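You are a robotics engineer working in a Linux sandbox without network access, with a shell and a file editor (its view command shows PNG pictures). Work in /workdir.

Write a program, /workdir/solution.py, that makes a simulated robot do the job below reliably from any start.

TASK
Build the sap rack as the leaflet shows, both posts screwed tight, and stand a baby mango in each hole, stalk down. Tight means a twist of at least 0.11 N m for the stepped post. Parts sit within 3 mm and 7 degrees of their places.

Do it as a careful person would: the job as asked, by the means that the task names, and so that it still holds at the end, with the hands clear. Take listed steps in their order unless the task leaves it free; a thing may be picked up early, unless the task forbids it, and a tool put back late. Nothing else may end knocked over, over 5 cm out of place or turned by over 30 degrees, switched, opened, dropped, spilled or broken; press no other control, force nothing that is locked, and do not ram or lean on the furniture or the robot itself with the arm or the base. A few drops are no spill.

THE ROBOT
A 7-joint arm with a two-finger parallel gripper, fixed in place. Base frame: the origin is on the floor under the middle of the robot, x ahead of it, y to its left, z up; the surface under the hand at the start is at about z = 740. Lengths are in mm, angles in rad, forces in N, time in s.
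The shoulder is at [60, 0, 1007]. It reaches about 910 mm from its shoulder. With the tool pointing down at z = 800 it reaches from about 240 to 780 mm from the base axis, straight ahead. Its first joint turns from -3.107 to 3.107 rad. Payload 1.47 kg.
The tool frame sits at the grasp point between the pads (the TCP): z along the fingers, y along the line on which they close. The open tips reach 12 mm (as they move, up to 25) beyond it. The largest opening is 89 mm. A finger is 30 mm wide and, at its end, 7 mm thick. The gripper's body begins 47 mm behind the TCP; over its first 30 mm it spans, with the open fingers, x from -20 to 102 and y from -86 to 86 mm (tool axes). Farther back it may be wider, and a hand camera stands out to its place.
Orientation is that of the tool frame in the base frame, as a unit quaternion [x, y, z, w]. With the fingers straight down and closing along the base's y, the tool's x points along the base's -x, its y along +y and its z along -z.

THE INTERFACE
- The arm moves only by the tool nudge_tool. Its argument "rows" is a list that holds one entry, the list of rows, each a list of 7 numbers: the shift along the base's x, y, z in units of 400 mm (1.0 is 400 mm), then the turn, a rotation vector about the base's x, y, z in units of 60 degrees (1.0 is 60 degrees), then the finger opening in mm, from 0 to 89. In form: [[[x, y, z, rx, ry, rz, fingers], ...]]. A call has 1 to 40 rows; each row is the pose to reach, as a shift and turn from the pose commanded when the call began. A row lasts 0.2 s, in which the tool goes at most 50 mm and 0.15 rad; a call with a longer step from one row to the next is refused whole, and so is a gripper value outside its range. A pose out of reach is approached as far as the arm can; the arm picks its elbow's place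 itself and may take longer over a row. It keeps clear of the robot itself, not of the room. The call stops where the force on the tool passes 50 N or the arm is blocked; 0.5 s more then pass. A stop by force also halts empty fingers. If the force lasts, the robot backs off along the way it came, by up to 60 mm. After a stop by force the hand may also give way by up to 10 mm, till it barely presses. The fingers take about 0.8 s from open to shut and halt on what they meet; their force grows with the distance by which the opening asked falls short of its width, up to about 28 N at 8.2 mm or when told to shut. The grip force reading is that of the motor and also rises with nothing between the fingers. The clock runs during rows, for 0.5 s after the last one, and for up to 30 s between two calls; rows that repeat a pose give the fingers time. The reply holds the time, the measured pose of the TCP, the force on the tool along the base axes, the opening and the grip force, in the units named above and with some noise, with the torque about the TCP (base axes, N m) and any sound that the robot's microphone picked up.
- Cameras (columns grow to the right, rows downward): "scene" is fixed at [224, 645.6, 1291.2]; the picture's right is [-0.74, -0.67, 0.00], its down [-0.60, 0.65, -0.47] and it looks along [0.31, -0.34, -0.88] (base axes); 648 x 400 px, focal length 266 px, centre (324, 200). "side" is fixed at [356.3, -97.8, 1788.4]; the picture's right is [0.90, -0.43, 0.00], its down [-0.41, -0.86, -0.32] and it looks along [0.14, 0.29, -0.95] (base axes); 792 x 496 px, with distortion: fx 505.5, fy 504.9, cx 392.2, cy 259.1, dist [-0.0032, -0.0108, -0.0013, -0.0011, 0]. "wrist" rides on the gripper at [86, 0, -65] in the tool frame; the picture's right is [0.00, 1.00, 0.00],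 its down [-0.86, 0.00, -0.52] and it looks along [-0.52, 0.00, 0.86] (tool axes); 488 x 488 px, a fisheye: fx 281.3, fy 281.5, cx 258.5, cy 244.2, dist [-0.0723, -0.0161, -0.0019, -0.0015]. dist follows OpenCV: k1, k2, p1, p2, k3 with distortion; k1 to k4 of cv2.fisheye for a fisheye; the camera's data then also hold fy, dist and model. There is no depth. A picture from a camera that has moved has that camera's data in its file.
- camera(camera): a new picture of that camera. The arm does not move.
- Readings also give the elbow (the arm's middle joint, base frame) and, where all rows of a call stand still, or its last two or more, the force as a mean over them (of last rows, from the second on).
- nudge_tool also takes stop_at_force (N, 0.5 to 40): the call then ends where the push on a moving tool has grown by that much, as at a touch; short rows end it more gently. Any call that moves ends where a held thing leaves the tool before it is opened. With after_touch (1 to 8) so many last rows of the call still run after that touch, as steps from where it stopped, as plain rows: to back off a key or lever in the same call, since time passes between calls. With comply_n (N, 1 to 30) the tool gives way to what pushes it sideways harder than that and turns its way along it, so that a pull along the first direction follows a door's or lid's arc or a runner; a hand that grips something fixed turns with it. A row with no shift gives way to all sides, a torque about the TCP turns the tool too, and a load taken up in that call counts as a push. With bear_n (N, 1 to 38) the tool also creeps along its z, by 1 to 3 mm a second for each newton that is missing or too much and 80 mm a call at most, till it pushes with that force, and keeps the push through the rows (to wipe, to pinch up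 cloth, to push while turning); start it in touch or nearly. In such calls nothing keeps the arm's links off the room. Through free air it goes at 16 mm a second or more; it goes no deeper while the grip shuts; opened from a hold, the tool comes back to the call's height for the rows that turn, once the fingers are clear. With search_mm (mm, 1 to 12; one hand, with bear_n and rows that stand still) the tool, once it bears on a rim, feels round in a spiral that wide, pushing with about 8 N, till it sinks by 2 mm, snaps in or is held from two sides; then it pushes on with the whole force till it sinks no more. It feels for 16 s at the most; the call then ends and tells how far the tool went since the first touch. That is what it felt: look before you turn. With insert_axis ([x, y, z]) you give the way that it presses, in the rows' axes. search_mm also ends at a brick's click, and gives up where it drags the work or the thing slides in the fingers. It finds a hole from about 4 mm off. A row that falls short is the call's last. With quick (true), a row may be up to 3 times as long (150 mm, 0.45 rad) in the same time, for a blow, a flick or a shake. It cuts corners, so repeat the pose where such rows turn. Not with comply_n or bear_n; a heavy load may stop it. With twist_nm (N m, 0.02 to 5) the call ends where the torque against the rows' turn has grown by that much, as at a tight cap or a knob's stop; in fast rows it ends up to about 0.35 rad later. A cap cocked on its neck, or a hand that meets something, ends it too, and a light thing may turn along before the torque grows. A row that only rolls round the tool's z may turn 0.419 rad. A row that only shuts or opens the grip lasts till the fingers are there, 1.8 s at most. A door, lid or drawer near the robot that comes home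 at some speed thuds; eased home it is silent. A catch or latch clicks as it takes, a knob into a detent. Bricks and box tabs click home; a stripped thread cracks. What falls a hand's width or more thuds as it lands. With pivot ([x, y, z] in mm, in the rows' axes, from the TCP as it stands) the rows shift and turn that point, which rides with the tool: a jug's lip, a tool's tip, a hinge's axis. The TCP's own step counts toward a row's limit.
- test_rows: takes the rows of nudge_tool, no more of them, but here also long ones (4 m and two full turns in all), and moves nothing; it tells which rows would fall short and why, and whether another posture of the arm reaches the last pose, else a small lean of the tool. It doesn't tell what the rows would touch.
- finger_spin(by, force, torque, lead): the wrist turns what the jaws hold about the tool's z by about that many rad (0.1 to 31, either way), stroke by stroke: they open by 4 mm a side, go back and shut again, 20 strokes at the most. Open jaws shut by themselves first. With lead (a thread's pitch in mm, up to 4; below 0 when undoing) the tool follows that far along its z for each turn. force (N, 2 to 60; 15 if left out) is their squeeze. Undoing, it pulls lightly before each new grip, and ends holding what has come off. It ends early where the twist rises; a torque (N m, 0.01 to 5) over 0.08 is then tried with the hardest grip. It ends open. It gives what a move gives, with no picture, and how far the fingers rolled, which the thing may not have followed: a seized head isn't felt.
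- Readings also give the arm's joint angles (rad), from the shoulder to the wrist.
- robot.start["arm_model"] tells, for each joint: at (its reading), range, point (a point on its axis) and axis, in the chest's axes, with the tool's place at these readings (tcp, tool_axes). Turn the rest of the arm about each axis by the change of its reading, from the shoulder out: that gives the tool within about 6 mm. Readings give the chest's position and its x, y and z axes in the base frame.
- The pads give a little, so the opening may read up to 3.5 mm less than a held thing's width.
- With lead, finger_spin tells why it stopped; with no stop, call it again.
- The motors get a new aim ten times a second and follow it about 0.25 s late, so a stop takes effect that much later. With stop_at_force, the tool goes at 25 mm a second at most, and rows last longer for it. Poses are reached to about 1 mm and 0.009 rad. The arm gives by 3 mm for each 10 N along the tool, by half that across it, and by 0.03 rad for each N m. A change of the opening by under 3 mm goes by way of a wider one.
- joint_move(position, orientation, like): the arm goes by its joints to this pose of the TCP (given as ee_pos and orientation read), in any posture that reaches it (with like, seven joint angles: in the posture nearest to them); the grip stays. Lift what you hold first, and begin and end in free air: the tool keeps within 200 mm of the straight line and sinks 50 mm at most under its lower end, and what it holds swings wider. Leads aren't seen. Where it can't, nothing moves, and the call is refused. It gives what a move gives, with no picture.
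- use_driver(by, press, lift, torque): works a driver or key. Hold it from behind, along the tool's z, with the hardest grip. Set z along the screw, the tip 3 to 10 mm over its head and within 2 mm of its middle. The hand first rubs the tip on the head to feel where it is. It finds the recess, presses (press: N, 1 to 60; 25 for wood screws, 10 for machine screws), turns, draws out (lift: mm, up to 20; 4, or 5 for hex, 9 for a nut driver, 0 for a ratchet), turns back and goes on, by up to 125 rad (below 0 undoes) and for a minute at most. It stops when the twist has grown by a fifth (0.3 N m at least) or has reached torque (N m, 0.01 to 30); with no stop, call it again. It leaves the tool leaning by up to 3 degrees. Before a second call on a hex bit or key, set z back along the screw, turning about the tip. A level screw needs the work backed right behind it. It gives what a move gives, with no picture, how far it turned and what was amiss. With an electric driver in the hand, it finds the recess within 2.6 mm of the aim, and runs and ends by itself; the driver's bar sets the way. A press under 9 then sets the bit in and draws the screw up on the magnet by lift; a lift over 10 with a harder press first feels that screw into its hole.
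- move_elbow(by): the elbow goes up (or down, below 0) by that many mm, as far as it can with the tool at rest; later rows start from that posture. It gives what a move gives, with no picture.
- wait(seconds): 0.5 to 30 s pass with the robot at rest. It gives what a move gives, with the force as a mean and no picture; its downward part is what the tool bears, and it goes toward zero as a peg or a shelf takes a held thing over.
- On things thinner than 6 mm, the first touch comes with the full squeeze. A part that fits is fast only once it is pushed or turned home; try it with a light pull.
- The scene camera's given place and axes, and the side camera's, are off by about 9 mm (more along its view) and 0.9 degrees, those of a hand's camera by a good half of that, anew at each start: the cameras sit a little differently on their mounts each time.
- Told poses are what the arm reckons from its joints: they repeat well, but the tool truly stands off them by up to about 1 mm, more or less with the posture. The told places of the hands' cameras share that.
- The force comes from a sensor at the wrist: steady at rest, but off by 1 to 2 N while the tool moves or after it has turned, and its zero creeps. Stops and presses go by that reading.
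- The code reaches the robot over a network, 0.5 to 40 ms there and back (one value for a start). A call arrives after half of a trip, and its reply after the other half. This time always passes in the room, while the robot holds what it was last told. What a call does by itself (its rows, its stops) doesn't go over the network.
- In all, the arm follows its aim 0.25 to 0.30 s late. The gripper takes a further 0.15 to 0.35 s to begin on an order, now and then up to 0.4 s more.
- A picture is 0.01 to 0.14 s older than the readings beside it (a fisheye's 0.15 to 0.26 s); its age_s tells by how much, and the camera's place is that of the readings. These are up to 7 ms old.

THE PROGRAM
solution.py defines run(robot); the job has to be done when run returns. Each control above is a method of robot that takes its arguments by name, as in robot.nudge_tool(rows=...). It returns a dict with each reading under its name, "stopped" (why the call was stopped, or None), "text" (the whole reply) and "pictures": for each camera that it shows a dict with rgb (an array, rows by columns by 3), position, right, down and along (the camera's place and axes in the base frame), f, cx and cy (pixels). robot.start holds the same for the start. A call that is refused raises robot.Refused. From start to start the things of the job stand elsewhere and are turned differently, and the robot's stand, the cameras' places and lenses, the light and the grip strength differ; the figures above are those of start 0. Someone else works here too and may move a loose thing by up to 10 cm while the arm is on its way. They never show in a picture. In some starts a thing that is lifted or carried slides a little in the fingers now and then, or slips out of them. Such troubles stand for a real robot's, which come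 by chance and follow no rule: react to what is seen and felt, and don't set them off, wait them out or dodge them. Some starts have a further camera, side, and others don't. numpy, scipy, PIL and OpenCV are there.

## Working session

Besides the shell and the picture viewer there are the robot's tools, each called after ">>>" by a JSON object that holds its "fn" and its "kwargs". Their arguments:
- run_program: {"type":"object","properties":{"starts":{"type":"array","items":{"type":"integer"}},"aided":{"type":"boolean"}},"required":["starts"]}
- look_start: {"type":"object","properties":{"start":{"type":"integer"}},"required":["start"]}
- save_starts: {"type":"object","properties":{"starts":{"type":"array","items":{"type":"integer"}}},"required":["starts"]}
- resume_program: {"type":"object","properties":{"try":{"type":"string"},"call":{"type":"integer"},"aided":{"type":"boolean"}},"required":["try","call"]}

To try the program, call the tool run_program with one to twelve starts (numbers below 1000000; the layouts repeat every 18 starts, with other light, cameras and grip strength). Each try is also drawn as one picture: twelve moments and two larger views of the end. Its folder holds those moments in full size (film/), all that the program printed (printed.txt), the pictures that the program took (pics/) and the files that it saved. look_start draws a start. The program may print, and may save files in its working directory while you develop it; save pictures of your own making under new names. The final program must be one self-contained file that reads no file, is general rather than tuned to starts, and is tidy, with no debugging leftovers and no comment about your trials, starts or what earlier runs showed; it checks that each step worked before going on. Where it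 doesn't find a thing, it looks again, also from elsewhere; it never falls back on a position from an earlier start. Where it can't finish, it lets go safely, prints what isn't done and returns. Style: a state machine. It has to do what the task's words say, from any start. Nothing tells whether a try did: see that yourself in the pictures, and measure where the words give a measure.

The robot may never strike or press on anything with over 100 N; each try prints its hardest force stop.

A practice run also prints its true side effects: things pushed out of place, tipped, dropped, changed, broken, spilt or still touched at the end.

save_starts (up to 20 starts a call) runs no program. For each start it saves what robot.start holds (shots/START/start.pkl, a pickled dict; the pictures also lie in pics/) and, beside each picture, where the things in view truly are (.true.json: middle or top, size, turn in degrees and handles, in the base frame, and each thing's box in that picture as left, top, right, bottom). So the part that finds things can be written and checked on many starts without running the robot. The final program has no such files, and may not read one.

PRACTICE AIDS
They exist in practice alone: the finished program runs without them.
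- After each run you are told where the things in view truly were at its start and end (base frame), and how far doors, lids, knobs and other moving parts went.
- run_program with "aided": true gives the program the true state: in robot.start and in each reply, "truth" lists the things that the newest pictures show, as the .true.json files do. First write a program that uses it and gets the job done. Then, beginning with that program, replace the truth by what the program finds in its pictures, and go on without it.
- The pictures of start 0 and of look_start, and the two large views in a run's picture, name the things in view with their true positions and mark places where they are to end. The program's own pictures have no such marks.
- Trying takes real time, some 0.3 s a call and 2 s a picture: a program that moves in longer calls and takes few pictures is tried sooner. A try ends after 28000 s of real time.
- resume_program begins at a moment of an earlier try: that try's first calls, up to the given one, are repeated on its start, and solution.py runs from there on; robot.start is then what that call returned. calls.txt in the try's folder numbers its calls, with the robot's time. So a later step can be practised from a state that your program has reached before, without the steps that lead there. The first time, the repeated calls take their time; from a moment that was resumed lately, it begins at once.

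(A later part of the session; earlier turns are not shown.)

```bash
cd /workdir && cat t55.py t57.py hooks_stop.py hooks_droprail.py hooks.py
```

```text
from rp import *
import glob, hk
for run in sys.argv[1:]:
    fn=sorted(glob.glob(f'runs/{run}/s_*.pkl'))[-1]
    S,thing,q=hk.site(fn)
    if thing not in S.world.things: print(run,'held'); continue
    p=S.transfer(thing,q)
    print(run,fn[-8:-4],thing.shape.name,local(S.rack.pose,thing.at),np.round(thing.axis[2],2), p and (type(p.handling).__name__,round(p.cost,1),p.roll,p.hold[:3,3]))
from rp import *
import glob, hk
for run in sys.argv[1:]:
    fn=sorted(glob.glob(f'runs/{run}/s_*.pkl'))[-1]
    S,thing,q=hk.site(fn)
    for h in [HANDLING[thing.shape]]+FALLEN_RAIL_HANDLINGS:
        print(type(h).__name__)
        for hold,c in h.holds(thing)[:6]:
            T=(thing.pose@hold)[None]; out=[]
            for o in S.world.things:
                sk=[t for t in S.world.things if t is not o]
                r=[S.planner.hand_room(T,hand_balls(round(g)),sk,1.0)[0] for g in (h.opening,h.width)]
                if min(r)<3.6: out.append((o.shape.name,np.round(r,1)))
            print('  ',hold[:3,3],out)
        picks=S.picks(thing,h,h.holds(thing),h.opening,q); print(len(picks),[S.placing(thing,h,inverse(thing.pose)@p.tool,p.joints,False) is not None for p in picks[:4]])

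_ch = Job.choose
def _ch2(j):
    if _N['truth'] and j.site.due(STOP_AT) and not j.rack_in_doubt: return None
    return _ch(j)
Job.choose = _ch2


# ---- injected rail drops (development only, aided runs only)
_I = {'rng': None, 'kinds': {}, 'phase': None}
def _drop(j, where):
    sh = j.thing.shape; _I['phase'] = None; _I['kinds'][sh] = _I['kinds'].get(sh, 0) + 1
    print('INJECT', sh.name, where, local(j.site.rack.pose, (j.arm.pose @ inverse(j.hold))[:3, 3]).round())
    o = j.arm.opening; j.way_out = None
    j.arm.fingers(min(j.arm.gap + 22, 89), rows=4); j.arm.fingers(o, rows=4)
    raise Setback('dropped')
_carry, _swing, _aim = Job.carry, Job.swing, Job.aim
def _c(j):
    if _I['rng'] is None: _I['rng'] = np.random.default_rng(int(j.views[-1].rgb.sum() * 1000) % 2 ** 31)
    sh = j.thing.shape
    _I['phase'] = _I['rng'].choice(['transit', 'near']) if _N['truth'] and sh in RAILS and _I['kinds'].get(sh, 0) < 1 else None
    return _carry(j)
def _s(j, joints, splits=3):
    if _I['phase'] == 'transit' and j.hold is not None and splits == 3:
        _swing(j, j.arm.joints + (joints - j.arm.joints) * _I['rng'].uniform(0.35, 1), 2); _drop(j, 'transit')
    return _swing(j, joints, splits)
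def _a(j, view, way):
    _aim(j, view, way)
    if _I['phase']:
        j.arm.shift((-1 if j.thing.shape is REST else 1) * _I['rng'].uniform(5, 50) * j.site.rack.pose[:3, 1] + 4 * UP, step=8); _drop(j, 'near')
Job.carry, Job.swing, Job.aim = _c, _s, _a


# ================================================================ development hooks
import time as _time, pickle as _pickle, builtins as _b, traceback as _tb
np.set_printoptions(precision=1, suppress=True, linewidth=200)
_f = open('log.txt', 'a'); _N = {'calls': 0, 'pics': 0, 'truth': [], 'job': None}
def note(*a): _b.print(*a, file=_f, flush=True)
def print(*a):
    note('PRINT', *a); _N['pr'] = _N.get('pr', 0) + 1
    if _N['pr'] < 7 or not str(a[0]).startswith('Setback'): _b.print(*[str(x)[:90] for x in a])
def _tr(thing):
    c = {REST: (0, 0, 9), GUIDE: (0, 0, 9), TRAY: (0, 0, 8), POST: (0, 0, 51), LEAFLET: (0, 96.5, 132.5)}.get(thing.shape, (0, 0, 0))
    c = place(thing.pose, c); name = {LEAFLET: 'sap rack leaflet'}.get(thing.shape, thing.shape.name)
    k = 2 if thing.shape in (POST, MANGO) else 0; d = thing.pose[:3, k] * (-1 if thing.shape is MANGO else 1)
    s = f'{name[-6:]} {c} y{np.degrees(heading(d)):.1f} e{np.degrees(np.arcsin(d[2])):.1f} lk{thing.likeness:.2f}'
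    T = [t for t in _N['truth'] if t['name'] == name]
    if T:
        t = min(T, key=lambda t: length(t['centre'] - c))
        s += f" | err {c - t['centre']} true y{t['yaw']:.0f} t{t['tilt']}"
    return s
class _Robot:
    def __init__(s, r): s.r, s.start, s.Refused = r, r.start, r.Refused
    def __getattr__(s, name):
        def f(**k):
            _N['calls'] += 1; o = {a: b for a, b in k.items() if a not in ('rows', 'like', 'position', 'orientation', 'camera', 'seconds')}
            try: r = getattr(s.r, name)(**k)
            except s.Refused as e: note(f'  #{_N["calls"]} {name} REFUSED', e, k if name == 'joint_move' else ''); raise
            if r.get('truth'): _N['truth'] = r['truth']
            if name == 'camera':
                _N['pics'] += 1; j = _N['job']; c = dict(r['pictures']['wrist']); c['rgb'] = cv2.imencode('.png', c['rgb'])[1]
                _pickle.dump(dict(cam=c, tool=j.arm.pose, gap=j.arm.gap, mount=j.arm.mount.correction, truth=r.get('truth'), hold=j.hold, thing=j.thing and (j.thing.shape.name, j.thing.pose),
                    things=[(t.shape.name, t.pose) for t in j.world.things]), open(f'p{_N["pics"]:03d}.pkl', 'wb'))
                note(f'  #{_N["calls"]} pic {_N["pics"]}')
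            elif name != 'wait':
                x = {a: b for a, b in r.items() if a not in _KEYS and not a.startswith('stopped')}
                like = f' dq{np.abs(np.array(k["like"]) - r["joint angles"]).max():.2f} J{np.array(r["joint angles"])}' if name == 'joint_move' else ''
                note(f'  #{_N["calls"]} {name[:6]} t{r["time"]:.0f} {np.array(r["ee_pos"])} F{np.array(r.get("mean force", r["contact_force"]))} g{r["finger_gap"]}/{r["gripper_force"]}{like}', o or '', r['stopped'] or '', x or '')
            return r
        return f
_KEYS = ['stopped', 'text', 'time', 'ee_pos', 'orientation', 'contact_force', 'wrist_torque', 'finger_gap', 'gripper_force', 'joint angles', 'elbow', 'chest position', 'chest axes', 'pictures', 'truth', 'mean force', "joints allow a turn about the tool's z of"]
def _wrap(name):
    f = getattr(Job, name)
    def g(self, *a, **k):
        t0 = _time.process_time()
        if name not in ('see_in_hand', 'aim'): note(f'== {name} after #{_N["calls"]}')
        if name in ('choose', 'recover', 'carry', 'locate', 'check_mango') and self.site: _save(self, name)
        try: return f(self, *a, **k)
        finally:
            if name in ('calibrate', 'map_out', 'search', 'find_dropped'):
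                note('   mount', self.arm.mount.correction[:3, 3], np.degrees(turn_between(pose(), self.arm.mount.correction)))
                for t in self.world.things:
                    if t.shape.name != 'slab' or t.shape is SHIRTS: note('   ', _tr(t))
            elif name in ('locate', 'see_in_hand', 'check', 'check_mango', 'grasp', 'straighten'):
                note(f'   >{name}', _tr(self.thing))
                if name == 'locate' and self.plan: note(f'   plan {type(self.plan.handling).__name__[:4]} roll {self.plan.roll:.0f} cost {self.plan.cost:.1f} slant {np.degrees(np.arccos(np.clip(-self.plan.hold[2, 2], -1, 1))):.0f} roll {np.degrees(np.arcsin(self.plan.pick.tool[2, 1])):.0f} cam {self.plan.hold[2, 0] < 0} pull {self.plan.pull}')
                if name == 'see_in_hand' and self.hold is not None: X = inverse(self.hold); note('   inhand', X[:3, 3], np.degrees(turn_between(inverse(self.plan.hold), X)))
                if name[:5] == 'check': note('   >rack', _tr(self.site.rack), 'local', local(self.site.rack.pose, self.thing.at), np.degrees(self.thing.axis[:2]))
            elif name == 'aim': note('   goal', self.goal.pose[:3, 3], _tr(self.site.rack))
            if _time.process_time() - t0 > 8: note(f'   cpu {_time.process_time() - t0:.0f}s')
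    setattr(Job, name, g)
for _n in 'survey calibrate map_out search choose locate grasp haul see_in_hand carry aim set_down screw tighten slip_on stand check check_mango inspect recover give_up straighten put_back find_rack find_dropped turn_over lift'.split():
    if hasattr(Job, _n): _wrap(_n)
_SH = {'rest': REST, 'guide': GUIDE, 'tray': TRAY, 'post': POST, 'mango': MANGO, 'leaflet': LEAFLET, 'board': BOARD, 'shirts': SHIRTS}
_HS = list(HANDLING.values()) + FALLEN_RAIL_HANDLINGS
def _save(j, state):
    import os
    fn = f's_{_N["calls"]:04d}.pkl'
    if os.path.exists(fn): return
    things = list(j.world.things); extra = [t for t in (j.thing, j.site.board) if t is not None and t not in things]; al = things + extra
    def key(sh): return next((k for k, v in _SH.items() if v is sh), None) or (*sh.half, sh.height)
    p = j.plan
    _pickle.dump(dict(time=j.arm.reading['time'], ee=j.arm.reading['ee_pos'], state=state, calls=_N['calls'], pics=_N['pics'], mount=j.arm.mount.correction, opening=j.arm.opening, n=len(things),
        things=[(key(t.shape), {k: v for k, v in vars(t).items() if k not in ('shape', 'riders')}) for t in al], rack=al.index(j.site.rack), board=al.index(j.site.board),
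        riders=[al.index(t) for t in j.site.rack.riders], thing=al.index(j.thing) if j.thing else None, camera=j.arm.camera,
        handling=p and _HS.index(p.handling), plan=p and (vars(p.pick), p.hold, p.opening, p.cost, p.pull, p.arc, p.roll), plain={k: v for k, v in vars(j).items() if v is None or isinstance(v, (int, float, np.ndarray))}), open(fn, 'wb'))
def _load(j, start):
    import glob
    for fn in sorted(glob.glob(globals().get('_SNAP', '/workdir/runs/*/s_*.pkl')))[::-1]:
        d = _pickle.load(open(fn, 'rb'))
        if '_SNAP' in globals() or abs(d['time'] - start['time']) < 0.3 and length(np.subtract(d['ee'], start['ee_pos'])) < 1: break
    else: raise RuntimeError('no snapshot')
    note('RESUMED', fn); al = []
    for k, v in d['things']:
        t = Thing(_SH[k] if isinstance(k, str) else Slab(*k[:3]), v['pose']); vars(t).update(v); al.append(t)
    vars(j).update({k: v for k, v in d['plain'].items() if k in vars(j)}); j.setbacks = 0
    j.world.things = al[:d['n']]; j.site = Site(j.planner, al[d['rack']]); j.site.board = al[d['board']]; j.site.rack.riders = [al[k] for k in d['riders']]
    j.thing = None if d['thing'] is None else al[d['thing']]
    if d['plan']: j.plan = Transfer(_HS[d['handling']] if 'handling' in d else HANDLING[j.thing.shape], Visit(**d['plan'][0]), *d['plan'][1:])
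    j.arm.mount.correction, j.arm.mount.known, j.arm.opening, j.arm.camera = d['mount'], True, d['opening'], d['camera']
    _N['calls'], _N['pics'] = d['calls'], d['pics']
    real = j.survey
    def first(): j.survey = real; return globals().get('experiment', lambda j, s: s)(j, getattr(j, d['state']))
    j.survey = first
def run(robot):
    _N['truth'] = robot.start.get('truth') or []
    Job.MOST_SETBACKS = 9 if _N["truth"] else 25
    r = _Robot(robot)
    if robot.start['time'] > 0.5:
        import glob
        r.start = dict(robot.start); r.start['pictures'] = _pickle.load(open('/workdir/shots/0/start.pkl', 'rb'))['pictures']
    j = _N['job'] = Job(r)
    try:
        if robot.start['time'] > 0.5: _load(j, robot.start)
        j.run()
    except Exception: note(_tb.format_exc()); _b.print('CRASH', _tb.format_exc()[-400:])
    note('END', _N['calls'], 'calls', _N['pics'], 'pics', j.setbacks, 'setbacks', f'cpu {_time.process_time():.0f}')
```

```bash
cd /workdir && python3 t55.py 040_start972136 040_start563597; python3 t57.py 040_start972136 040_start563597; cat src/f_plan.py src/g_parts.py
```

```text
040_start972136 0340 guide rail [  1.1 101.5  21.5] -0.99 None
040_start563597 0247 rest rail [  0.4 -84.4  21.6] -0.99 None
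RailHandling
   [ 0.  -0.   1.5] [('drip tray', array([-4.3, -3.7])), ('slab', array([ 2.6, -0.3])), ('rest rail', array([4.6, 0.5])), ('guide rail', array([ 5.5, -0. ]))]
   [ 0. -0. -2.] [('drip tray', array([-4.6, -1.4])), ('slab', array([6. , 3.2])), ('guide rail', array([ 5.5, -0. ]))]
   [ 0.  -0.  -5.5] [('drip tray', array([-4.5,  0.8])), ('guide rail', array([ 5.5, -0. ]))]
   [-38.   -0.    1.5] [('drip tray', array([-4.1, -3.5])), ('slab', array([ 2.6, -0.2])), ('rest rail', array([4.6, 0.6])), ('guide rail', array([ 5.5, -0. ]))]
   [-38.  -0.  -2.] [('drip tray', array([-4.5, -1.4])), ('slab', array([6.1, 3.2])), ('guide rail', array([ 5.5, -0. ]))]
   [-38.   -0.   -5.5] [('drip tray', array([-4.3,  1. ])), ('guide rail', array([ 5.5, -0. ]))]
0 []
WallHandling
0 []
EdgeHandling
0 []
RailHandling
   [ 0.  -0.  -3.7] [('drip tray', array([-4.6, -4.6])), ('slab', array([ 1. , -0.6])), ('rest rail', array([ 6., -0.]))]
   [ 0.  -0.  -7.2] [('drip tray', array([-4.1, -4.5])), ('slab', array([4.5, 2.8])), ('rest rail', array([ 6., -0.]))]
   [  0.   -0.  -10.7] [('drip tray', array([-3.5, -4.3])), ('rest rail', array([ 6., -0.]))]
   [-38.   -0.   -3.7] [('drip tray', array([-4.3, -4.6])), ('slab', array([ 1. , -0.6])), ('rest rail', array([ 6., -0.]))]
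   [-38.   -0.   -7.2] [('drip tray', array([-3.8, -4.8])), ('slab', array([4.5, 2.9])), ('rest rail', array([ 6., -0.]))]
   [-38.   -0.  -10.7] [('drip tray', array([-3.4, -4.6])), ('rest rail', array([ 6., -0.]))]
0 []
WallHandling
0 []
EdgeHandling
0 []


# ---------------------------------------------------------------- planning moves

WRIST_BOXES = [((-37, -52, -160), (37, 52, -100)), ((-58, -17, -125), (-35, 17, -85)), ((72, -16, -98), (106, 16, -62)),
               ((35, -12, -130), (80, 12, -90)), ((-42, -42, -290), (42, 42, -160))]


@lru_cache
def hand_balls(gap):
    """The hand, its camera and the wrist as rows of x, y, z and radius in the tool frame."""
    balls = []
    for low, high in np.array(hand_boxes(gap) + WRIST_BOXES, float):
        radius = (high - low).min() / 2
        ticks = [np.linspace(a + radius, b - radius, int((b - a) / (2 * radius) + 0.99)) for a, b in zip(low, high)]
        balls += [(*p, radius) for p in itertools.product(*ticks)] + [(*p, 0) for p in itertools.product(*zip(low, high))]
    return np.array(balls)


class World:
    """What is known to stand on the table. A thing in the hand is not among them."""

    def __init__(self):
        self.things = []

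    def of(self, shape):
        return [thing for thing in self.things if thing.shape is shape]

    def room(self, centres, radii, skip=(), floor_credit=0.0):
        """For each row of balls, its least distance to anything, up to 40 mm."""
        room = np.minimum(centres[..., 2] - radii - TABLE + floor_credit, 40)
        radii, centres = np.broadcast_to(radii, room.shape), centres.astype(np.float32)
        for thing in self.things:
            if thing not in skip:
                skin = place(thing.pose, thing.shape.skin)
                near = centres[..., 2] - radii < skin[:, 2].max() + 40
                near[near] = length(centres[near] - thing.middle) - radii[near] < thing.shape.size + 40
                credit = floor_credit * (thing.shape is BOARD) - thing.shape.berth
                room[near] = np.minimum(room[near], thing.distance(centres[near]) - radii[near] + credit)
        return room.min(-1)


@dataclass
class Visit:
    """A pose for the hand, the straight way out of it, and the posture at that way's end."""
    index: int
    tool: np.ndarray
    way: np.ndarray
    joints: np.ndarray
    cost: float

    @property
    def hover(self):
        return shifted(self.tool, self.way)


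class Planner:
    LEAST_ROOM, AMPLE_ROOM, TRAVEL_ROOM = 3.5, 12.0, 25.0

    def __init__(self, kinematics, world):
        self.kinematics, self.world = kinematics, world
        self.chance, self.whim = np.random.default_rng(0), 0.0

    def hand_room(self, tools, balls, skip=(), floor_credit=0.0):
        return self.world.room(place_each(tools, balls[:, :3]), balls[:, 3], skip, floor_credit)

    def arm_room(self, joints, balls):
        """The room that the forearm has among the things, and the hand beside the upper arm."""
        tools, points, _ = self.kinematics.forward(joints)
        shares = np.linspace(0, 1, 6)[:, None]
        upper, fore = (points[:, None, a] + shares * (points[:, None, b] - points[:, None, a]) for a, b in ((1, 3), (3, 5)))
        front = balls[balls[:, 2] > -150][::3]
        beside = length(place_each(tools, front[:, :3])[:, :, None] - upper[:, None]).min(2) - front[:, 3] - 60
        return np.minimum(self.world.room(fore[:, 1:], 58.0), beside.min(1))

    def cramp(self, room):
        return np.where(room < self.LEAST_ROOM, np.inf, (np.maximum(self.AMPLE_ROOM - room, 0) / 5) ** 2)

    def visits(self, tools, ways, costs, gap, near, skip=(), most=150):
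        """Those of the poses that the hand can go straight into and out of, cheapest first."""
        ways, balls = np.broadcast_to(ways, (len(tools), 3)), hand_balls(round(gap))
        costs = costs + self.whim * self.chance.random(len(tools))
        room = np.where(np.isfinite(costs) & self.kinematics.within_reach(tools), np.inf, 0)
        for share in (0, 0.08, 0.2, 0.4, 0.7, 1) if ways.any() else (0,):
            free = room >= self.LEAST_ROOM
            room[free] = np.minimum(room[free], self.hand_room(shifted(tools[free], share * ways[free]), balls, skip, 1.0))
        costs = costs + self.cramp(room)
        found = []
        for chosen in np.array_split(np.argsort(costs)[:np.isfinite(costs).sum()], range(most, 6 * most, most))[:-1]:
            if len(found) >= most // 10 or not len(chosen):
                break
            inner, strain = self.kinematics.postures(tools[chosen], near)
            outer, outer_strain = self.kinematics.solve(shifted(tools[chosen], ways[chosen]), inner, 14)
            total = costs[chosen] + np.maximum(strain, outer_strain) + self.cramp(self.arm_room(inner, balls) - 10)
            total += np.maximum(np.abs(outer - inner).max(1) - 0.5, 0) * 10
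            found += [Visit(k, tools[k], ways[k], q, cost) for k, q, cost in zip(chosen, outer, total) if np.isfinite(cost)]
        return sorted(found, key=lambda visit: visit.cost)

    def viewpoint(self, target, size, camera, near, taken):
        """Where to look at a place from: near, unhindered, and unlike the ways in `taken`."""
        ray = np.array([-np.sin(0.37), 0, np.cos(0.37)])
        choices = list(itertools.product(full_turn(30), (-1.05, -0.7, -0.35, 0, 0.3), (1, 1.35, 1.8)))
        tools = np.array([hand_down(target, yaw, pitch) @ pose(position=-camera[:3, 3] - ray * far * max(200, 1.25 * size))
                          for yaw, pitch, far in choices])
        sights = place_each(tools, camera[None, :3, 3]) - target
        hidden = self.world.room(target + sights * np.linspace(0.55, 1, 12)[:, None], 0.0) < 20
        costs = np.array([4 * (far - 1) for _, _, far in choices]) + 10 * hidden + 3 * (unit(sights[:, 0])[:, 2] > 0.94)
        costs[self.hand_room(tools, hand_balls(89)) < 30] = np.inf
        for sight in taken:
            costs += 12 * np.maximum(0.65 - np.arccos(np.clip(unit(sights[:, 0]) @ unit(sight), -1, 1)), 0)
        visits = self.visits(tools, np.zeros(3), costs, 89, near, most=90)
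        if not visits:
            raise Setback('a place cannot be looked at')
        return min(visits, key=lambda visit: visit.cost + 0.4 * length(visit.joints - near))

    def arcs(self, start, goal):
        """Ever higher ways from one posture to another, each a list of postures."""
        yield [start, goal]
        postures = np.linspace(start, goal, int(np.abs(goal - start).max() / 1.1) + 2)
        tools = self.kinematics.forward(postures)[0]
        ends = tools[[0, -1], :3, 3] - self.kinematics.shoulder * [1, 1, 0]
        radius, bearing, z = np.linspace(*[(length(at[:2]), heading(at), at[2]) for at in ends], len(postures)).T
        for height, farthest in itertools.product(TABLE + np.array([150, 185, 220, 270, 340, 430]), (680, 540, 420)):
            out = np.clip(radius, 330, farthest)
            targets = np.column_stack([out * np.cos(bearing), out * np.sin(bearing), np.maximum(z, height)])
            targets[:, :2] += self.kinematics.shoulder[:2]
            moves = targets - tools[:, :3, 3]
            raised = self.kinematics.solve(shifted(tools, moves), postures, 12, turned=0)[0]
            yield [start, *raised[1:-1], goal]
            yield [start, *raised[int(length(moves[0]) < 15):len(raised) - int(length(moves[-1]) < 15)], goal]

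    def route(self, start, goal, balls):
        """Postures to swing through from one posture to another, as low as is safe."""
        best = (-np.inf, None)
        for corners in self.arcs(start, goal):
            path = np.vstack([np.linspace(a, b, int(np.abs(b - a).max() / 0.04) + 3) for a, b in zip(corners, corners[1:])])
            tools = self.kinematics.forward(path)[0]
            room = np.minimum(self.hand_room(tools, balls), self.arm_room(path, balls))
            from_ends = [room[k] + 0.2 * length(tools[:, :3, 3] - tools[k, :3, 3]) for k in (0, -1)]
            spare = np.min(room - np.minimum(self.TRAVEL_ROOM, np.minimum(*from_ends)))
            best = max(best, (spare, corners), key=lambda pair: pair[0])
            if spare > -3:
                break
        if best[0] < -12:
            raise Setback('there is no clear way for the arm')
        return [q for a, b in zip(best[1], best[1][1:]) for q in self.legs(a, b)]

    def legs(self, start, goal):
        """Halves a swing till the tool keeps near a straight line in each part."""
        at = self.kinematics.forward(np.linspace(start, goal, 9))[0][:, :3, 3]
        if length(at - np.linspace(at[0], at[-1], 9)).max() < 90 and at[:, 2].min() > min(at[0, 2], at[-1, 2]) - 25:
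            return [goal]
        return self.legs(start, (start + goal) / 2) + self.legs((start + goal) / 2, goal)


# ---------------------------------------------------------------- how each kind of part is held and where it goes

SEATS = ([(POST, (side * Rail.EYE_AT, 0, Tray.FLOOR)) for side in (-1, 1)]
         + [(rail, (0, 0, Tray.FLOOR + rail.seat)) for rail in (REST, GUIDE)]
         + [(MANGO, (k * Rail.PITCH, 0, 73.0)) for k in range(-2, 3)])


@dataclass
class Goal:
    """A pose at which to let a thing go: in a seat of the rack, or on the way to one."""
    pose: np.ndarray
    cost: float
    seat: np.ndarray = None


@dataclass
class Transfer:
    """How to take hold of a thing, with the pull if it is only to be drawn along, or the arc and roll that turn it over."""
    handling: 'Handling'
    pick: Visit
    hold: np.ndarray
    opening: float
    cost: float
    pull: np.ndarray = None
    arc: np.ndarray = None
    roll: float = 0.0


def loaded_balls(shape, hold, gap):
    """The hand together with a thing in it."""
    return np.vstack([hand_balls(round(gap)), np.column_stack([local(hold, shape.skin), np.ones(len(shape.skin))])])


def slanted_hold(thing, slant, roll, along, inset, depth, width, rise=0.0, skew=0.0):
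    """A hold on a long thing, the fingers at `slant` to its axis and rolled from above about it.

    The point at `along` on the axis lies `inset` from the pads' middle and `depth` behind their tips.
    """
    up = np.array([0, 1.0, 0]) if thing.stands else thing.pose[2, :3]
    frame = axes_pose(np.cross(up, UP), UP, along * UP) @ pose(turn([0, skew, 0]) @ turn(roll * UP)) @ pose(position=(0, rise, 0))
    c, s = np.cos(slant), np.sin(slant)
    return frame @ axes_pose([0, c, -s], [0, -s, -c], (0, 0, 0)) @ pose(position=(-inset, 0, depth - finger_reach(width)))


@dataclass
class Handling:
    """How a kind of part is held. A hold is the tool's pose in the part's frame."""
    width: float            # of the part between the pads
    opening: float          # of the fingers on the way to it
    release: float          # of the fingers when they let go
    lift: float             # the straight way up from where it lies
    drop: float             # the straight way down to its goal
    doubt: float = 0.0      # a picture must show it to have slid by more than this to be believed
    DETOUR = 10.0

    def holds(self, thing):
        """Pairs of a hold and its cost; each also serves with the camera on the other side."""
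        raise NotImplementedError

    def tugs(self, thing):
        """Like holds, but good enough only to draw the part along the table."""
        return []

    def settled(self, hold):
        """What a hold becomes as the fingers shut."""
        return hold

    def seatings(self, hold, seat):
        """The goals in a seat for a part in this hold."""
        return []

    def resting_places(self, hold, thing, site):
        """Goals from which a part is easier to take up again."""
        raise NotImplementedError


class PostHandling(Handling):
    def lying_holds(self, thing, skews):
        """The pads' leading corner reaches `corner` mm past the axis."""
        return [(slanted_hold(thing, slant, roll, along, 0, (corner - 15 * abs(np.cos(slant))) / np.sin(slant), self.width, 0, skew),
                 3 * abs(roll) + 12 * abs(skew) + (10 - corner) / 3 + 6 * (slant > 1.3))
                for slant in degrees(40, 50, 60, 70, 90, 102, 115, 125, 135) for roll in degrees(-20, -10, 0, 10, 20)
                for along in (48, 62) for corner in (6.5, 8.5) for skew in skews]

    def tugs(self, thing):
        return [] if thing.stands else self.lying_holds(thing, degrees(-40, -28, -15, 0, 15, 28, 40))

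    def holds(self, thing):
        if not thing.stands:
            return self.lying_holds(thing, [0])
        above = [(slanted_hold(thing, 0, roll, 70, 0, finger_reach(self.width), self.width), 0) for roll in full_turn(15, 180)]
        return above + [(slanted_hold(thing, slant, roll, along, 0, 9, self.width), 1)
                        for slant in degrees(25, 45, 60, 72) for roll in full_turn(15) for along in (55, 68)]

    def seatings(self, hold, seat):
        return [Goal(seat @ flat_pose((0, 0, 0), yaw), 0, seat) for yaw in full_turn(30) if hold[2, 2] < -0.98]

    def resting_places(self, hold, thing, site):
        floors = [site.rack.pose @ pose(position=(x, 0, Tray.FLOOR)) for x in (-90, 0, 90)]
        goals = [Goal(floor @ flat_pose((0, 0, 0), yaw), self.DETOUR) for floor in floors for yaw in full_turn(20)]
        if not thing.stands:
            goals += [Goal(floors[1] @ flat_pose((0, 0, 0), yaw) @ laid_level(thing), 2 * self.DETOUR) for yaw in (0, np.pi)]
        return goals


class RailHandling(Handling):
    """For a rail that lies on either face: it is held across its width."""
    UPTURNED = pose(turn([np.pi, 0, 0]), Rail.HEIGHT * UP)

    def holds(self, thing, spots=(0, -38, 38, -90, 90)):
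        side = self.UPTURNED if thing.upturned else pose()
        return [(side @ hand_down((x, 0, finger_reach(self.width) + rise), 0), abs(x) / 15 + rise / 3)
                for x in spots for rise in (1, 4.5, 8) if abs(thing.axis[2]) > 0.75]

    def seatings(self, hold, seat):
        return [Goal(way, 0, seat) for way in (seat, seat @ HALF_TURN) if hold[2, 2] < 0]

    def resting_places(self, hold, thing, site):
        return site.beside_rack(pose() if hold[2, 2] < 0 else self.UPTURNED)


class WallHandling(RailHandling):
    """For a rail that leans on the rack: it is held by one wall. At the upper one the hand may lean less than the rail."""

    def holds(self, thing):
        y, z = (thing.shape.width - Rail.WALL) / 2, Rail.PLATE + Planner.LEAST_ROOM + 0.1
        ways = [(-1, 0), (1, 0)] + [(np.sign(thing.pose[2, 1]), 0.4)] * int(thing.axis[2] < 0.92)
        return [(pose(turn([-side * less, 0, 0]), (x, side * y, z)) @ hand_down(finger_reach(self.width) * UP, 0), abs(x) / 15 + 10 * less)
                for x in (0, -38, 38) for side, less in ways if thing.axis[2] > 0.25]

    def settled(self, hold):
        return turn_about(place(hold, finger_reach(self.width) * UP), np.cross(UP, hold[:3, 2])) @ hold


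class EdgeHandling(Handling):
    """For a rail that has fallen onto a long edge: it is lifted by the upper one and laid down aslant, to fall flat."""
    SLOPE = 0.75

    def holds(self, thing):
        upper, top = np.sign(thing.pose[2, 1]), thing.shape.width / 2 + finger_reach(self.width)
        return [(axes_pose([1, 0, 0], [0, -upper, 0], (x, upper * (top - depth), Rail.HEIGHT / 2)), abs(x) / 15 + (18 - depth) / 4)
                for x in (0, -38, 38) for depth in (18, 12) if abs(thing.axis[2]) < 0.8]

    def resting_places(self, hold, thing, site):
        return site.beside_rack(pose(turn([-hold[1, 2] * self.SLOPE, 0, 0]), thing.shape.width / 2 * np.sin(self.SLOPE) * UP))


class MangoHandling(Handling):
    FINGER_ROOM = 4.6
    NEUTRAL_SLANT = 1.0         # let go from flatter fingers, it tips a little toward the hand

    def holds(self, thing):
        return [(slanted_hold(thing, slant, roll, -3 if slant < 1.6 else -8, 7 if slant < 1.6 else -7, 8.5, self.width, rise),
                 4 * abs(roll) + rise / 3 + 6 * min(abs(slant - self.NEUTRAL_SLANT), 0.5))
                for slant in degrees(35, 42, 50, 58, 66, 74, 84, 105, 125, 140) for roll in degrees(-30, -15, 0, 15, 30)
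                for rise in (0, 3, 6)]

    def tugs(self, thing):
        return [(slanted_hold(thing, slant, roll, along, 7 * np.sign(np.cos(slant)), 8.5, self.width, rise, skew),
                 4 * abs(roll) + 12 * abs(skew) + abs(along + 5) / 15 + rise / 3)
                for slant in degrees(35, 50, 65, 80, 100, 115, 130, 145) for roll in degrees(*range(-30, 31, 10))
                for skew in degrees(*range(-36, 37, 9)) for along in (-25, -5, 15) for rise in (0, 3, 6)]

    def seatings(self, hold, seat):
        if hold[2, 2] > 0:
            return []
        upright = seated_mango(pose(), 0)
        fingers = (upright @ hold)[:3, 2]
        tipping = np.clip(0.45 * (angle_between(fingers, -UP) - self.NEUTRAL_SLANT), 0, 0.075)
        upright = stepped(upright, np.r_[0, 0, 0, tipping * unit(np.cross(UP, fingers))])
        balls = hand_balls(round(self.width))
        lowest = np.min(place(upright @ hold, balls[:, :3])[:, 2] - balls[:, 3], where=length(balls[:, :3]) < 45, initial=99)
        plate = Tray.FLOOR + GUIDE.seat + Rail.PLATE - SEATS[-1][1][2]
        fall = max(plate + self.FINGER_ROOM - lowest, 0)
        return [Goal(seat @ flat_pose((fall + more) * UP, yaw) @ upright, max(fall + more - 30, 0) / 2.5, seat)
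                for yaw in full_turn(15) for more in (0, 7) if fall + more < 45]

    def resting_places(self, hold, thing, site):
        goals = []
        for x, y, yaw in itertools.product((-360, 360), (-100, 0, 100), full_turn(30)):
            rest = site.board.pose @ flat_pose((x, y, BOARD.height), yaw) @ laid_level(thing)
            outward = (rest[:3, 3] - site.shoulder) * [1, 1, 0]
            goals.append(Goal(rest, self.DETOUR + max(length(outward) - 480, 0) / 50 + 2 * (1 + rest[:3, 2] @ unit(outward))))
        return goals


def laid_level(thing):
    """A lying thing's pose on a level surface, with the same side up as it has now."""
    rest = STANCES[thing.shape][0].rest
    roll = heading(rest[2, :2]) - heading(thing.pose[2, :2])
    return rest @ pose(turn(roll * UP))


HANDLING = {POST: PostHandling(width=20, opening=34, release=34, lift=70, drop=45),
            REST: RailHandling(width=56, opening=68, release=68, lift=125, drop=110),
            GUIDE: RailHandling(width=78, opening=89, release=89, lift=70, drop=50),
            MANGO: MangoHandling(width=52, opening=70, release=58, lift=85, drop=90, doubt=3.5)}
FALLEN_RAIL_HANDLINGS = [WallHandling(width=Rail.WALL, opening=20, release=20, lift=60, drop=110),
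                         EdgeHandling(width=Rail.HEIGHT, opening=32, release=32, lift=60, drop=70)]


def way_up(tools):
    """The steepest direction that leads straight out from between the open fingers."""
    return unit(UP - tools[..., :3, 1] * tools[..., 2:3, 1])


class Site:
    """The rack on its board, and the transfers that build it up."""

    def __init__(self, planner, rack):
        self.planner, self.world, self.rack = planner, planner.world, rack
        self.shoulder = planner.kinematics.shoulder
        self.board = Thing(BOARD, flat_pose([*rack.at[:2], TABLE], heading(rack.pose[:3, 0])))

    def open_seats(self):
        """The shapes still missing, in the leaflet's order, with their seats."""
        seats = [(shape, self.rack.pose @ pose(position=at)) for shape, at in SEATS]
        return [(shape, seat) for shape, seat in seats
                if not any(rider.shape is shape and length(rider.at - seat[:3, 3]) < 30 for rider in self.rack.riders)]

    def due(self, shape):
        """The seats that the leaflet's next step has for this shape."""
        seats = self.open_seats()
        return [seat for kind, seat in seats if kind is shape is seats[0][0]]

    def beside_rack(self, rest):
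        """Goals for a rail along either side of the rack."""
        return [Goal(self.board.pose @ flat_pose((0, y, BOARD.height), yaw) @ rest, Handling.DETOUR + (y > 0))
                for y in (-125, 125) for yaw in (0, np.pi)]

    def picks(self, thing, handling, holds, opening, near):
        """The visits at which a thing can be gripped in one of these holds."""
        pairs = [(thing.pose @ hold @ way, cost) for hold, cost in holds for way in (pose(), HALF_TURN)]
        if not pairs:
            return []
        tools, costs = (np.array(column, float) for column in zip(*pairs))
        shielded = [thing, self.rack] if thing.shape in RAILS else [thing]
        costs[self.planner.hand_room(tools, hand_balls(round(handling.width)), shielded, 1.0) < Planner.LEAST_ROOM] = np.inf
        for tool in thing.tried:
            costs += 4 * (length(turn_between(tools, tool)) < 0.5) * (length(tools[:, :3, 3] - tool[:3, 3]) < 25)
        return self.planner.visits(tools, way_up(tools) * handling.lift, costs, opening, near)

    def placing(self, thing, handling, hold, near, seated):
        """The best visit and goal for a thing in this hold: in a seat, or else at a resting place."""
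        if seated:
            goals = [goal for seat in self.due(thing.shape) for goal in handling.seatings(hold, seat)]
        else:
            goals = handling.resting_places(hold, thing, self)
        if not goals:
            return None
        poses, costs = np.array([goal.pose for goal in goals]), np.array([goal.cost for goal in goals], float)
        if seated:      # filling the holes side by side leaves each mango room to be straightened
            neighbours = [rider.at for rider in self.rack.riders if rider.shape is MANGO]
            costs += 3 * np.array([all(length(goal.seat[:3, 3] - at) > 100 for at in neighbours) for goal in goals]) * bool(neighbours)
        else:
            below = self.rack if thing.shape is POST else self.board
            costs += 8 * (length(poses[:, :3, 3] - thing.came_from) < 30)
            costs += self.planner.cramp(self.world.room(place_each(poses, thing.shape.skin), 12.0, [thing, below], 40))
        visits = self.planner.visits(poses @ hold, handling.drop * UP, costs, handling.release, near, [thing], most=40)
        return (visits[0], goals[visits[0].index]) if visits else None

    def transfer(self, thing, near):
        """The cheapest way to bring a thing to its seat, or else nearer to that; None if there is none."""
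        plan = self.roll_over(thing, near) if thing.upturned else None
        for handling in [HANDLING[thing.shape]] + FALLEN_RAIL_HANDLINGS * (thing.shape in RAILS):
            plan = plan or self.carriage(thing, handling, near)
        return plan or self.haul(thing, near)

    def carriage(self, thing, handling, near):
        """The cheapest way to carry a thing to its seat or to a resting place."""
        best, picks = None, self.picks(thing, handling, handling.holds(thing), handling.opening, near)
        for seated, least in ((True, 3), (False, Handling.DETOUR)):
            tried = []
            for pick in picks:
                hold = inverse(thing.pose) @ pick.tool
                if len(tried) > 20 or best and pick.cost + least > best.cost:
                    break
                if any(length(turn_between(hold, other)) < 0.1 for other in tried) or seated and not handling.seatings(hold, pose()):
                    continue
                tried.append(hold)
                placing = self.placing(thing, handling, handling.settled(hold), pick.joints, seated)
                if placing and (not best or pick.cost + placing[0].cost < best.cost):
                    best = Transfer(handling, pick, hold, handling.opening, pick.cost + placing[0].cost)
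        return best

    def by_the_top(self, mango, near):
        """A way to take hold of a mango that stands in a hole. Where room is short, the hand leans less than it does."""
        upright = np.cross(UP, mango.pose[2, :3])
        holds = [(pose(turn(share * upright), (along / 15, 0, along)) @ slanted_hold(mango, 0, roll, 0, 0, 0, 46), along / 1.5 + 3 * share)
                 for roll in full_turn(10, 180) for along in (19, 21, 23, 25, 28, 31, 34, 38) for share in (0, 0.5, 1)]
        plans = [Transfer(HANDLING[MANGO], pick, inverse(mango.pose) @ pick.tool, opening, pick.cost + extra)
                 for opening, extra in ((60, 0), (53, 2)) for pick in self.picks(mango, HANDLING[MANGO], holds, opening, near)[:1]]
        return min(plans, key=lambda plan: plan.cost, default=None)

    def roll_over(self, rail, near):
        """A way to raise one end of an upturned rail till the hand points along it, so that the wrist can roll it over."""
        handling, kinematics = HANDLING[rail.shape], self.planner.kinematics
        for pick in self.picks(rail, handling, handling.holds(rail, (-Rail.WALL_HALF, Rail.WALL_HALF)), handling.opening, near):
            hold = inverse(rail.pose) @ pick.tool
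            pivot, foot = (place(rail.pose, (x, 0, Rail.HEIGHT / 2)) for x in (hold[0, 3], -np.sign(hold[0, 3]) * Rail.HALF))
            hinge = unit(np.cross(pivot - foot, UP))
            square = unit(np.cross(pivot - foot, hinge))
            level = axes_pose(pick.tool[:3, 0], square, pivot - length(pick.tool[:3, 3] - pivot) * square)
            arc = np.array([turn_about(foot, a * hinge) @ turn_about(pivot, -2 * a * hinge) @ level for a in np.linspace(0, np.pi / 4, 24)])
            joints, strain = kinematics.solve(arc, np.tile(pick.joints, (len(arc), 1)))
            room = self.planner.hand_room(np.vstack([arc[1:], arc[1:] @ HALF_TURN]), hand_balls(handling.opening), [rail]).min()
            roll = -np.pi * np.sign(joints[-1, 6])
            if np.isfinite(strain).all() and room > Planner.LEAST_ROOM and np.abs(joints[:, 6] + roll).max() < kinematics.high[6] - 0.3:
                return Transfer(handling, pick, hold, handling.opening, pick.cost, arc=arc, roll=roll)
        return None

    def blocker(self, thing, near):
        """A loose mango or post that keeps the hand from this thing, or None."""
        for other in list(self.world.things):
            if other.shape in (MANGO, POST) and other not in self.rack.riders + [thing] and length(other.middle - thing.middle) < 250:
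                self.world.things.remove(other)
                plan = self.transfer(thing, near)
                self.world.things.append(other)
                if plan:
                    return other
        return None

    def nearest_seat(self, thing):
        seats = [self.rack.pose @ pose(position=at) for shape, at in SEATS if shape is thing.shape]
        return min(seats, key=lambda seat: length(seat[:3, 3] - thing.at))

    def haul(self, thing, near):
        """A way to draw a thing along the table toward the robot."""
        handling = HANDLING[thing.shape]
        inward, opening = unit((self.shoulder - thing.at) * [1, 1, 0]), min(handling.opening + 28, 86)
        pulls = [turn(side * UP) @ inward * far + 11 * UP for far in (110, 70) for side in degrees(0, 25, -25, 50, -50)]
        for pick in self.picks(thing, handling, handling.tugs(thing), opening, near)[:10]:
            hold = inverse(thing.pose) @ pick.tool
            for pull in pulls:
                tools = np.array([shifted(pick.tool, pull * share + 11 * UP * (1 - share)) for share in (0.3, 0.6, 1)])
                if self.planner.hand_room(tools, loaded_balls(thing.shape, hold, opening), [thing, self.board]).min() > 5:
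                    return Transfer(handling, pick, hold, opening, pick.cost + 3 * Handling.DETOUR, pull)
        return None
```

```bash
cd /workdir && cat src/a_head.py src/b_shapes.py
```

```text
"""Builds the sap rack and stands a baby mango, stalk down, in each of its holes.

Lengths are in mm, angles in rad, forces in N. Poses are 4 x 4 matrices in the base frame.
"""
import itertools
from dataclasses import dataclass, field
from functools import cached_property, lru_cache

import cv2
import numpy as np
from scipy.spatial.transform import Rotation

UP = np.array([0.0, 0.0, 1.0])
TABLE = 740.0


# ---------------------------------------------------------------- geometry

def pose(rotation=np.eye(3), position=(0, 0, 0)):
    T = np.eye(4)
    T[:3, :3], T[:3, 3] = rotation, position
    return T


def turn(vector):
    return Rotation.from_rotvec(vector).as_matrix()


HALF_TURN = pose(turn(np.pi * UP))


def turn_between(A, B):
    """The rotation vector that takes the orientation of pose A to that of pose B."""
    return Rotation.from_matrix(B[..., :3, :3] @ np.swapaxes(A[..., :3, :3], -1, -2)).as_rotvec()


def flat_pose(position, yaw):
    return pose(turn(yaw * UP), position)


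def axes_pose(x, z, position):
    """The pose with this z axis and with its x axis as near to x as can be."""
    z = unit(z)
    y = unit(np.cross(z, x))
    return pose(np.column_stack([np.cross(y, z), y, z]), position)


def hand_down(position, yaw, pitch=0.0):
    """A tool pose with the fingers down, and leaning by pitch toward yaw, where its camera looks."""
    return pose(turn(yaw * UP) @ turn([0, -pitch, 0]) @ np.diag([-1.0, 1, -1]), position)


def shifted(T, shift):
    T = np.array(T)
    T[..., :3, 3] += shift
    return T


def stepped(T, step):
    """T after a shift and a turn about its own origin, both along the base axes."""
    return pose(turn(step[3:]) @ T[:3, :3], T[:3, 3] + step[:3])


def turn_about(point, vector):
    return pose(turn(vector), point - turn(vector) @ point)


def inverse(T):
    return pose(T[:3, :3].T, -T[:3, :3].T @ T[:3, 3])


def place(T, points):
    return np.asarray(points) @ T[:3, :3].T + T[:3, 3]


def place_each(poses, points):
    return points @ poses[:, :3, :3].transpose(0, 2, 1) + poses[:, None, :3, 3]


def local(T, points):
    return (np.asarray(points) - T[:3, 3]) @ T[:3, :3]


def length(v):
    return np.sqrt(np.sum(np.square(v), axis=-1))


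def unit(v):
    v = np.asarray(v, float)
    return v / (length(v)[..., None] + 1e-12)


def degrees(*values):
    return np.radians(values)


def full_turn(step, upto=360):
    return np.radians(np.arange(0, upto, step))


def heading(v):
    return np.arctan2(v[1], v[0])


def angle_between(a, b):
    return np.arccos(np.clip(unit(a) @ unit(b), -1, 1))


# ---------------------------------------------------------------- shapes of the things

def block(*excess):
    """Signed distance to a solid, from how far a point lies beyond each of its bounds."""
    excess = np.broadcast_arrays(*excess)
    outside = np.sqrt(sum(np.maximum(e, 0) ** 2 for e in excess))
    return outside + np.minimum(np.maximum.reduce(excess), 0)


def span(value, low, high):
    return np.maximum(low - value, value - high)


def segment(start, end, spacing):
    start, end = np.array(start, float), np.array(end, float)
    count = max(1, int(length(end - start) / spacing))
    points = start + np.outer((np.arange(count) + 0.5) / count, end - start)
    return np.hstack([points, np.tile(unit(end - start), (count, 1))])


def circle(x, z, radius, count):
    a = (np.arange(count) + 0.5) * 2 * np.pi / count
    c, s = np.cos(a), np.sin(a)
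    return np.column_stack([x + radius * c, radius * s, z + 0 * a, -s, c, 0 * a])


class Shape:
    """A rigid body: a signed distance, and edges (point, tangent) that may form its outline."""
    cue = 'light'
    berth = 0.0
    middle = np.zeros(3)
    edges = np.zeros((0, 6))
    depths = np.arange(-28, 28.1, 0.8)      # where along a line of sight the body may hide an edge

    def distance(self, p):
        raise NotImplementedError

    @cached_property
    def skin(self):
        """Points all over the surface."""
        return np.vstack([self.outline(eye)[0][::3] for eye in 1000 * np.eye(3) + 1])

    @cached_property
    def size(self):
        return length(self.skin - self.middle).max()

    def gripped(self, across, gap):
        """The shape as it is between pads that close along `across`."""
        return self

    def edges_from(self, eye):
        return self.edges

    def outline(self, eye):
        """Points of the outline as seen from eye, with their outward normals."""
        edges = self.edges_from(eye)
        points, ray = edges[:, :3], unit(edges[:, :3] - eye)
        normal = np.cross(edges[:, 3:], ray)
        clear = length(normal) > 0.25
        points, ray, normal = points[clear], ray[clear], unit(normal[clear])
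        along = (ray[:, None] * self.depths[:, None]).astype(np.float32)

        def meets(start, rows):
            return self.distance(start[rows, None].astype(np.float32) + along[rows]).min(1) < 0

        every = np.ones(len(points), bool)
        ahead, behind = meets(points + 0.7 * normal, every), meets(points - 0.7 * normal, every)
        normal[ahead] *= -1
        rim = ahead != behind
        rim[rim] = ~meets(points + 2.5 * normal, rim)
        return points[rim], normal[rim]


class Rail(Shape):
    """A channel with five holes and an eye at each end. Origin: the middle of its underside."""
    HALF, HEIGHT, PLATE, WALL, WALL_HALF, PITCH, EYE_AT = 224.0, 18.0, 4.0, 3.6, 184.0, 76.0, 208.0
    depths = np.r_[np.arange(-94, -28, 3.0), Shape.depths, np.arange(31, 95, 3.0)]

    def __init__(self, name, cue, width, hole, eye, collar, seat):
        self.name, self.cue, self.width, self.seat = name, cue, width, seat
        self.hole, self.eye, self.collar = hole / 2, eye / 2, collar / 2
        x, y, w, edges = self.HALF, width / 2, self.WALL_HALF, []
        for z in (0, self.PLATE):
            edges += [circle(k * self.PITCH, z, self.hole, 20) for k in range(-2, 3)]
            for s in (-1, 1):
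                edges.append(segment((s * x, -y, z), (s * x, y, z), 7))
                edges += [segment((s * w, t * y, z), (s * x, t * y, z), 10) for t in (-1, 1)]
                if not collar:
                    edges.append(circle(s * self.EYE_AT, z, self.eye, 12))
        for s in (-1, 1):
            for at, z in ((y, 0), (y, self.HEIGHT), (y - self.WALL, self.HEIGHT)):
                edges.append(segment((-w, s * at, z), (w, s * at, z), 12))
        self.edges = np.vstack(edges)

    def edges_from(self, eye):
        """A white rail's shaded sides show no clear edge toward its far face."""
        return self.edges if self.cue == 'blue' else self.edges[(self.edges[:, 2] > 0) == (eye[2] > 0)]

    def distance(self, p):
        x, y, z = np.abs(p[..., 0]), np.abs(p[..., 1]), p[..., 2]
        to_hole = np.hypot(x - self.PITCH * np.minimum(np.round(x / self.PITCH), 2), y)
        to_eye = np.hypot(x - self.EYE_AT, y)
        half = self.width / 2
        bounds = np.maximum.reduce([x - self.HALF, y - half, self.hole - to_hole, self.eye - to_eye])
        d = np.minimum(block(bounds, span(z, 0, self.PLATE)),
                       block(x - self.WALL_HALF, span(y, half - self.WALL, half), span(z, 0, self.HEIGHT)))
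        if self.collar:
            d = np.minimum(d, block(span(to_eye, self.eye, self.collar), span(z, 0, 17)))
        return d


class Tray(Shape):
    """The drip tray. Origin: the middle of its underside."""
    name = 'drip tray'
    HALF, HALF_WIDTH, HEIGHT, FLOOR, STUD_TOP = 235.0, 55.0, 16.0, 4.0, 15.0

    def __init__(self):
        x, y, z = self.HALF, self.HALF_WIDTH, self.HEIGHT - 1
        self.edges = np.vstack([part for s in (-1, 1) for part in (
            segment((15 - x, s * y, z), (x - 15, s * y, z), 10), segment((s * x, 15 - y, z), (s * x, y - 15, z), 4))])

    def distance(self, p):
        rim = np.maximum(np.abs(p[..., 0]) - self.HALF, np.abs(p[..., 1]) - self.HALF_WIDTH)
        return np.minimum(block(rim, span(p[..., 2], 0, self.FLOOR)),
                          block(span(rim, -7, 0), span(p[..., 2], 0, self.HEIGHT)))

    def outline(self, eye):
        points, tangent = self.edges[:, :3], self.edges[:, 3:]
        normal = unit(np.cross(tangent, points - eye))
        outward = np.cross(tangent, UP)
        outward *= np.sign(np.sum(outward * points, 1))[:, None]
        return points, normal * np.sign(np.sum(normal * outward, 1))[:, None]


class Post(Shape):
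    """The stepped post. Origin: the middle of its foot's underside, z toward the pin."""
    name = 'stepped post'
    cue = 'dark'
    STEPS = ((16.0, 0.0, 22.0), (10.0, 22.0, 80.0), (5.0, 80.0, 97.0), (3.0, 97.0, 102.0))
    HEIGHT, SHAFT = 102.0, 20.0
    middle = np.array([0, 0, 40.0])

    def distance(self, p):
        r = np.hypot(p[..., 0], p[..., 1])
        return np.minimum.reduce([block(r - radius, span(p[..., 2], low, high)) for radius, low, high in self.STEPS])

    def edges_from(self, eye):
        edges = [circle(0, z, 15.6, 18) for z in (0.4, 21.6)] + [circle(0, 79.2, 9.4, 12), circle(0, 101.7, 2.2, 6)]
        for radius, low, high in self.STEPS[:3]:
            spread = np.arccos(min(1, radius / (np.hypot(*eye[:2]) + 1e-9)))
            for a in heading(eye) + np.array([-spread, spread]):
                x, y = radius * np.cos(a), radius * np.sin(a)
                edges.append(segment((x, y, low + 1), (x, y, high - 1), 3))
        return np.vstack(edges)


class Mango(Shape):
    """A baby mango. Origin: its middle, z from the stalk to the tip, x to where both ends bend."""
    name = 'baby mango'
    cue = 'green'
    HALF, FLATNESS = 54.6, 0.9
    SEAT_POINT = np.array([3.0, 0, -43.0])      # the middle of the girth on which it sits in a hole
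    WIDE = (-2.0, -2.1, 5.8, -4.35, 26.6)
    BEND = (2.2, 2.75, 5.5, -0.35, -0.45)

    def __init__(self):
        t, a = np.meshgrid(np.sin(np.linspace(-1.54, 1.54, 51)), np.arange(60) * np.pi / 30, indexing='ij')
        self.grid = self.surface(t, a)
        self.normals = unit(np.cross(self.surface(t, a + 1e-4) - self.grid, self.surface(t + 1e-6, a) - self.grid))

    def surface(self, t, a):
        radius = np.polyval(self.WIDE, t) * np.sqrt(1 - t * t)
        return np.stack([np.polyval(self.BEND, t) + radius * np.cos(a), self.FLATNESS * radius * np.sin(a), self.HALF * t], -1)

    def distance(self, p):
        t = p[..., 2] / self.HALF
        wide = np.polyval(self.WIDE, np.clip(t, -1, 1))
        x, y = (p[..., 0] - np.polyval(self.BEND, np.clip(t, -1, 1))) / wide, p[..., 1] / (self.FLATNESS * wide)
        k = np.sqrt(x * x + y * y + t * t) + 1e-6
        return k * (k - 1) / (np.sqrt((x / wide) ** 2 + (y / (self.FLATNESS * wide)) ** 2 + (t / self.HALF) ** 2) + 1e-9)

    def width_between(self, hold):
        """How wide it is where the pads of a tool at this pose would meet it."""
        x, y, z = local(hold, self.grid.reshape(-1, 3)).T
        between = y[(np.abs(x) < 15) & (z < finger_reach(50) + 5.5)]
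        return np.ptp(between) if len(between) else 50.0

    def gripped(self, across, gap):
        squeezed, depth = Mango(), self.grid @ across
        squeezed.grid = self.grid - max(1 - (gap + 0.6) / np.ptp(depth), 0) * (depth - (depth.max() + depth.min()) / 2)[..., None] * across
        return squeezed

    def outline(self, eye):
        points, normals = self.grid.reshape(-1, 3), self.normals.reshape(-1, 3)
        seen = local(axes_pose([0.6, 0.7, 0.4], -eye, eye), points)
        hull = cv2.convexHull((1000 * seen[:, :2] / seen[:, 2:]).astype(np.float32), returnPoints=False)[:, 0]
        return points[hull], normals[hull]


class Leaflet(Shape):
    """A stiff sheet that leans on a strut. Origin: the middle of its lower edge, y to its back."""
    name = 'leaflet'
    cue = 'colour'
    berth = 6.0
    HALF, BACK, HEIGHT, DEPTH = 210.0, 134.0, 265.0, 193.0

    def __init__(self):
        x, y, z = self.HALF, self.BACK, self.HEIGHT
        corners = [(-x, 0, 0), (x, 0, 0), (x, y, z), (-x, y, z)]
        self.edges = np.vstack([segment(corners[k - 1], corners[k], 10) for k in range(4)])

    def distance(self, p):
        front = (p[..., 2] * self.BACK - p[..., 1] * self.HEIGHT) / np.hypot(self.BACK, self.HEIGHT)
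        return block(np.abs(p[..., 0]) - self.HALF, np.maximum(front, p[..., 2] - self.HEIGHT), p[..., 1] - self.DEPTH)

    def outline(self, eye):
        points = self.edges[:, :3]
        normal = unit(np.cross(self.edges[:, 3:], points - eye))
        return points, normal * np.sign(np.sum(normal * (points - points.mean(0)), 1))[:, None]


class Slab(Shape):
    """A box. Origin: the middle of its underside."""
    name = 'slab'
    cue = 'orange'

    def __init__(self, half_x, half_y, height, berth=0.0):
        self.half, self.height, self.berth = np.array([half_x, half_y]), height, berth
        corners = self.half * [(-1, -1), (1, -1), (1, 1), (-1, 1)]
        self.edges = np.vstack([segment((*corners[k - 1], z), (*corners[k], z), 15) for k in range(4) for z in (0, height)])

    def distance(self, p):
        return block(np.abs(p[..., 0]) - self.half[0], np.abs(p[..., 1]) - self.half[1], span(p[..., 2], 0, self.height))


REST = Rail('rest rail', 'blue', width=56.0, hole=39.5, eye=22.0, collar=0.0, seat=22.0)
GUIDE = Rail('guide rail', 'light', width=78.0, hole=62.0, eye=12.0, collar=18.0, seat=80.0)
TRAY, POST, MANGO, LEAFLET, BOARD = Tray(), Post(), Mango(), Leaflet(), Slab(450.0, 180.0, 8.0)
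SHIRTS = Slab(146.0, 189.0, 40.0, berth=8.0)
RAILS = (REST, GUIDE)


@dataclass(eq=False)
class Thing:
    """A shape at a pose. Its riders are the parts fitted to it, which move with it."""
    shape: Shape
    pose: np.ndarray
    riders: list = field(default_factory=list)
    tried: list = field(default_factory=list)       # the tool poses at which the hand has gone for it
    likeness: float = 0.0
    setbacks: int = 0
    misses: int = 0
    straightenings: int = 0
    in_the_way: bool = False
    inspected: bool = False
    came_from: np.ndarray = 0.0
    doubted_at: np.ndarray = 0.0

    def move_to(self, new_pose):
        for rider in self.riders:
            rider.pose = new_pose @ inverse(self.pose) @ rider.pose
        self.pose = new_pose

    @property
    def pieces(self):
        """The thing and those of its riders that are firmly part of it."""
        return [self] + [rider for rider in self.riders if rider.shape is not MANGO]

    @property
    def at(self):
        return self.pose[:3, 3]

    @property
    def middle(self):
        return place(self.pose, self.shape.middle)

    @property
    def axis(self):
        return self.pose[:3, 2]

    @property
    def stands(self):
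        return self.axis[2] > 0.8

    @property
    def upturned(self):
        return self.shape in RAILS and self.axis[2] < -0.75

    def distance(self, points):
        return self.shape.distance(local(self.pose, points))
```

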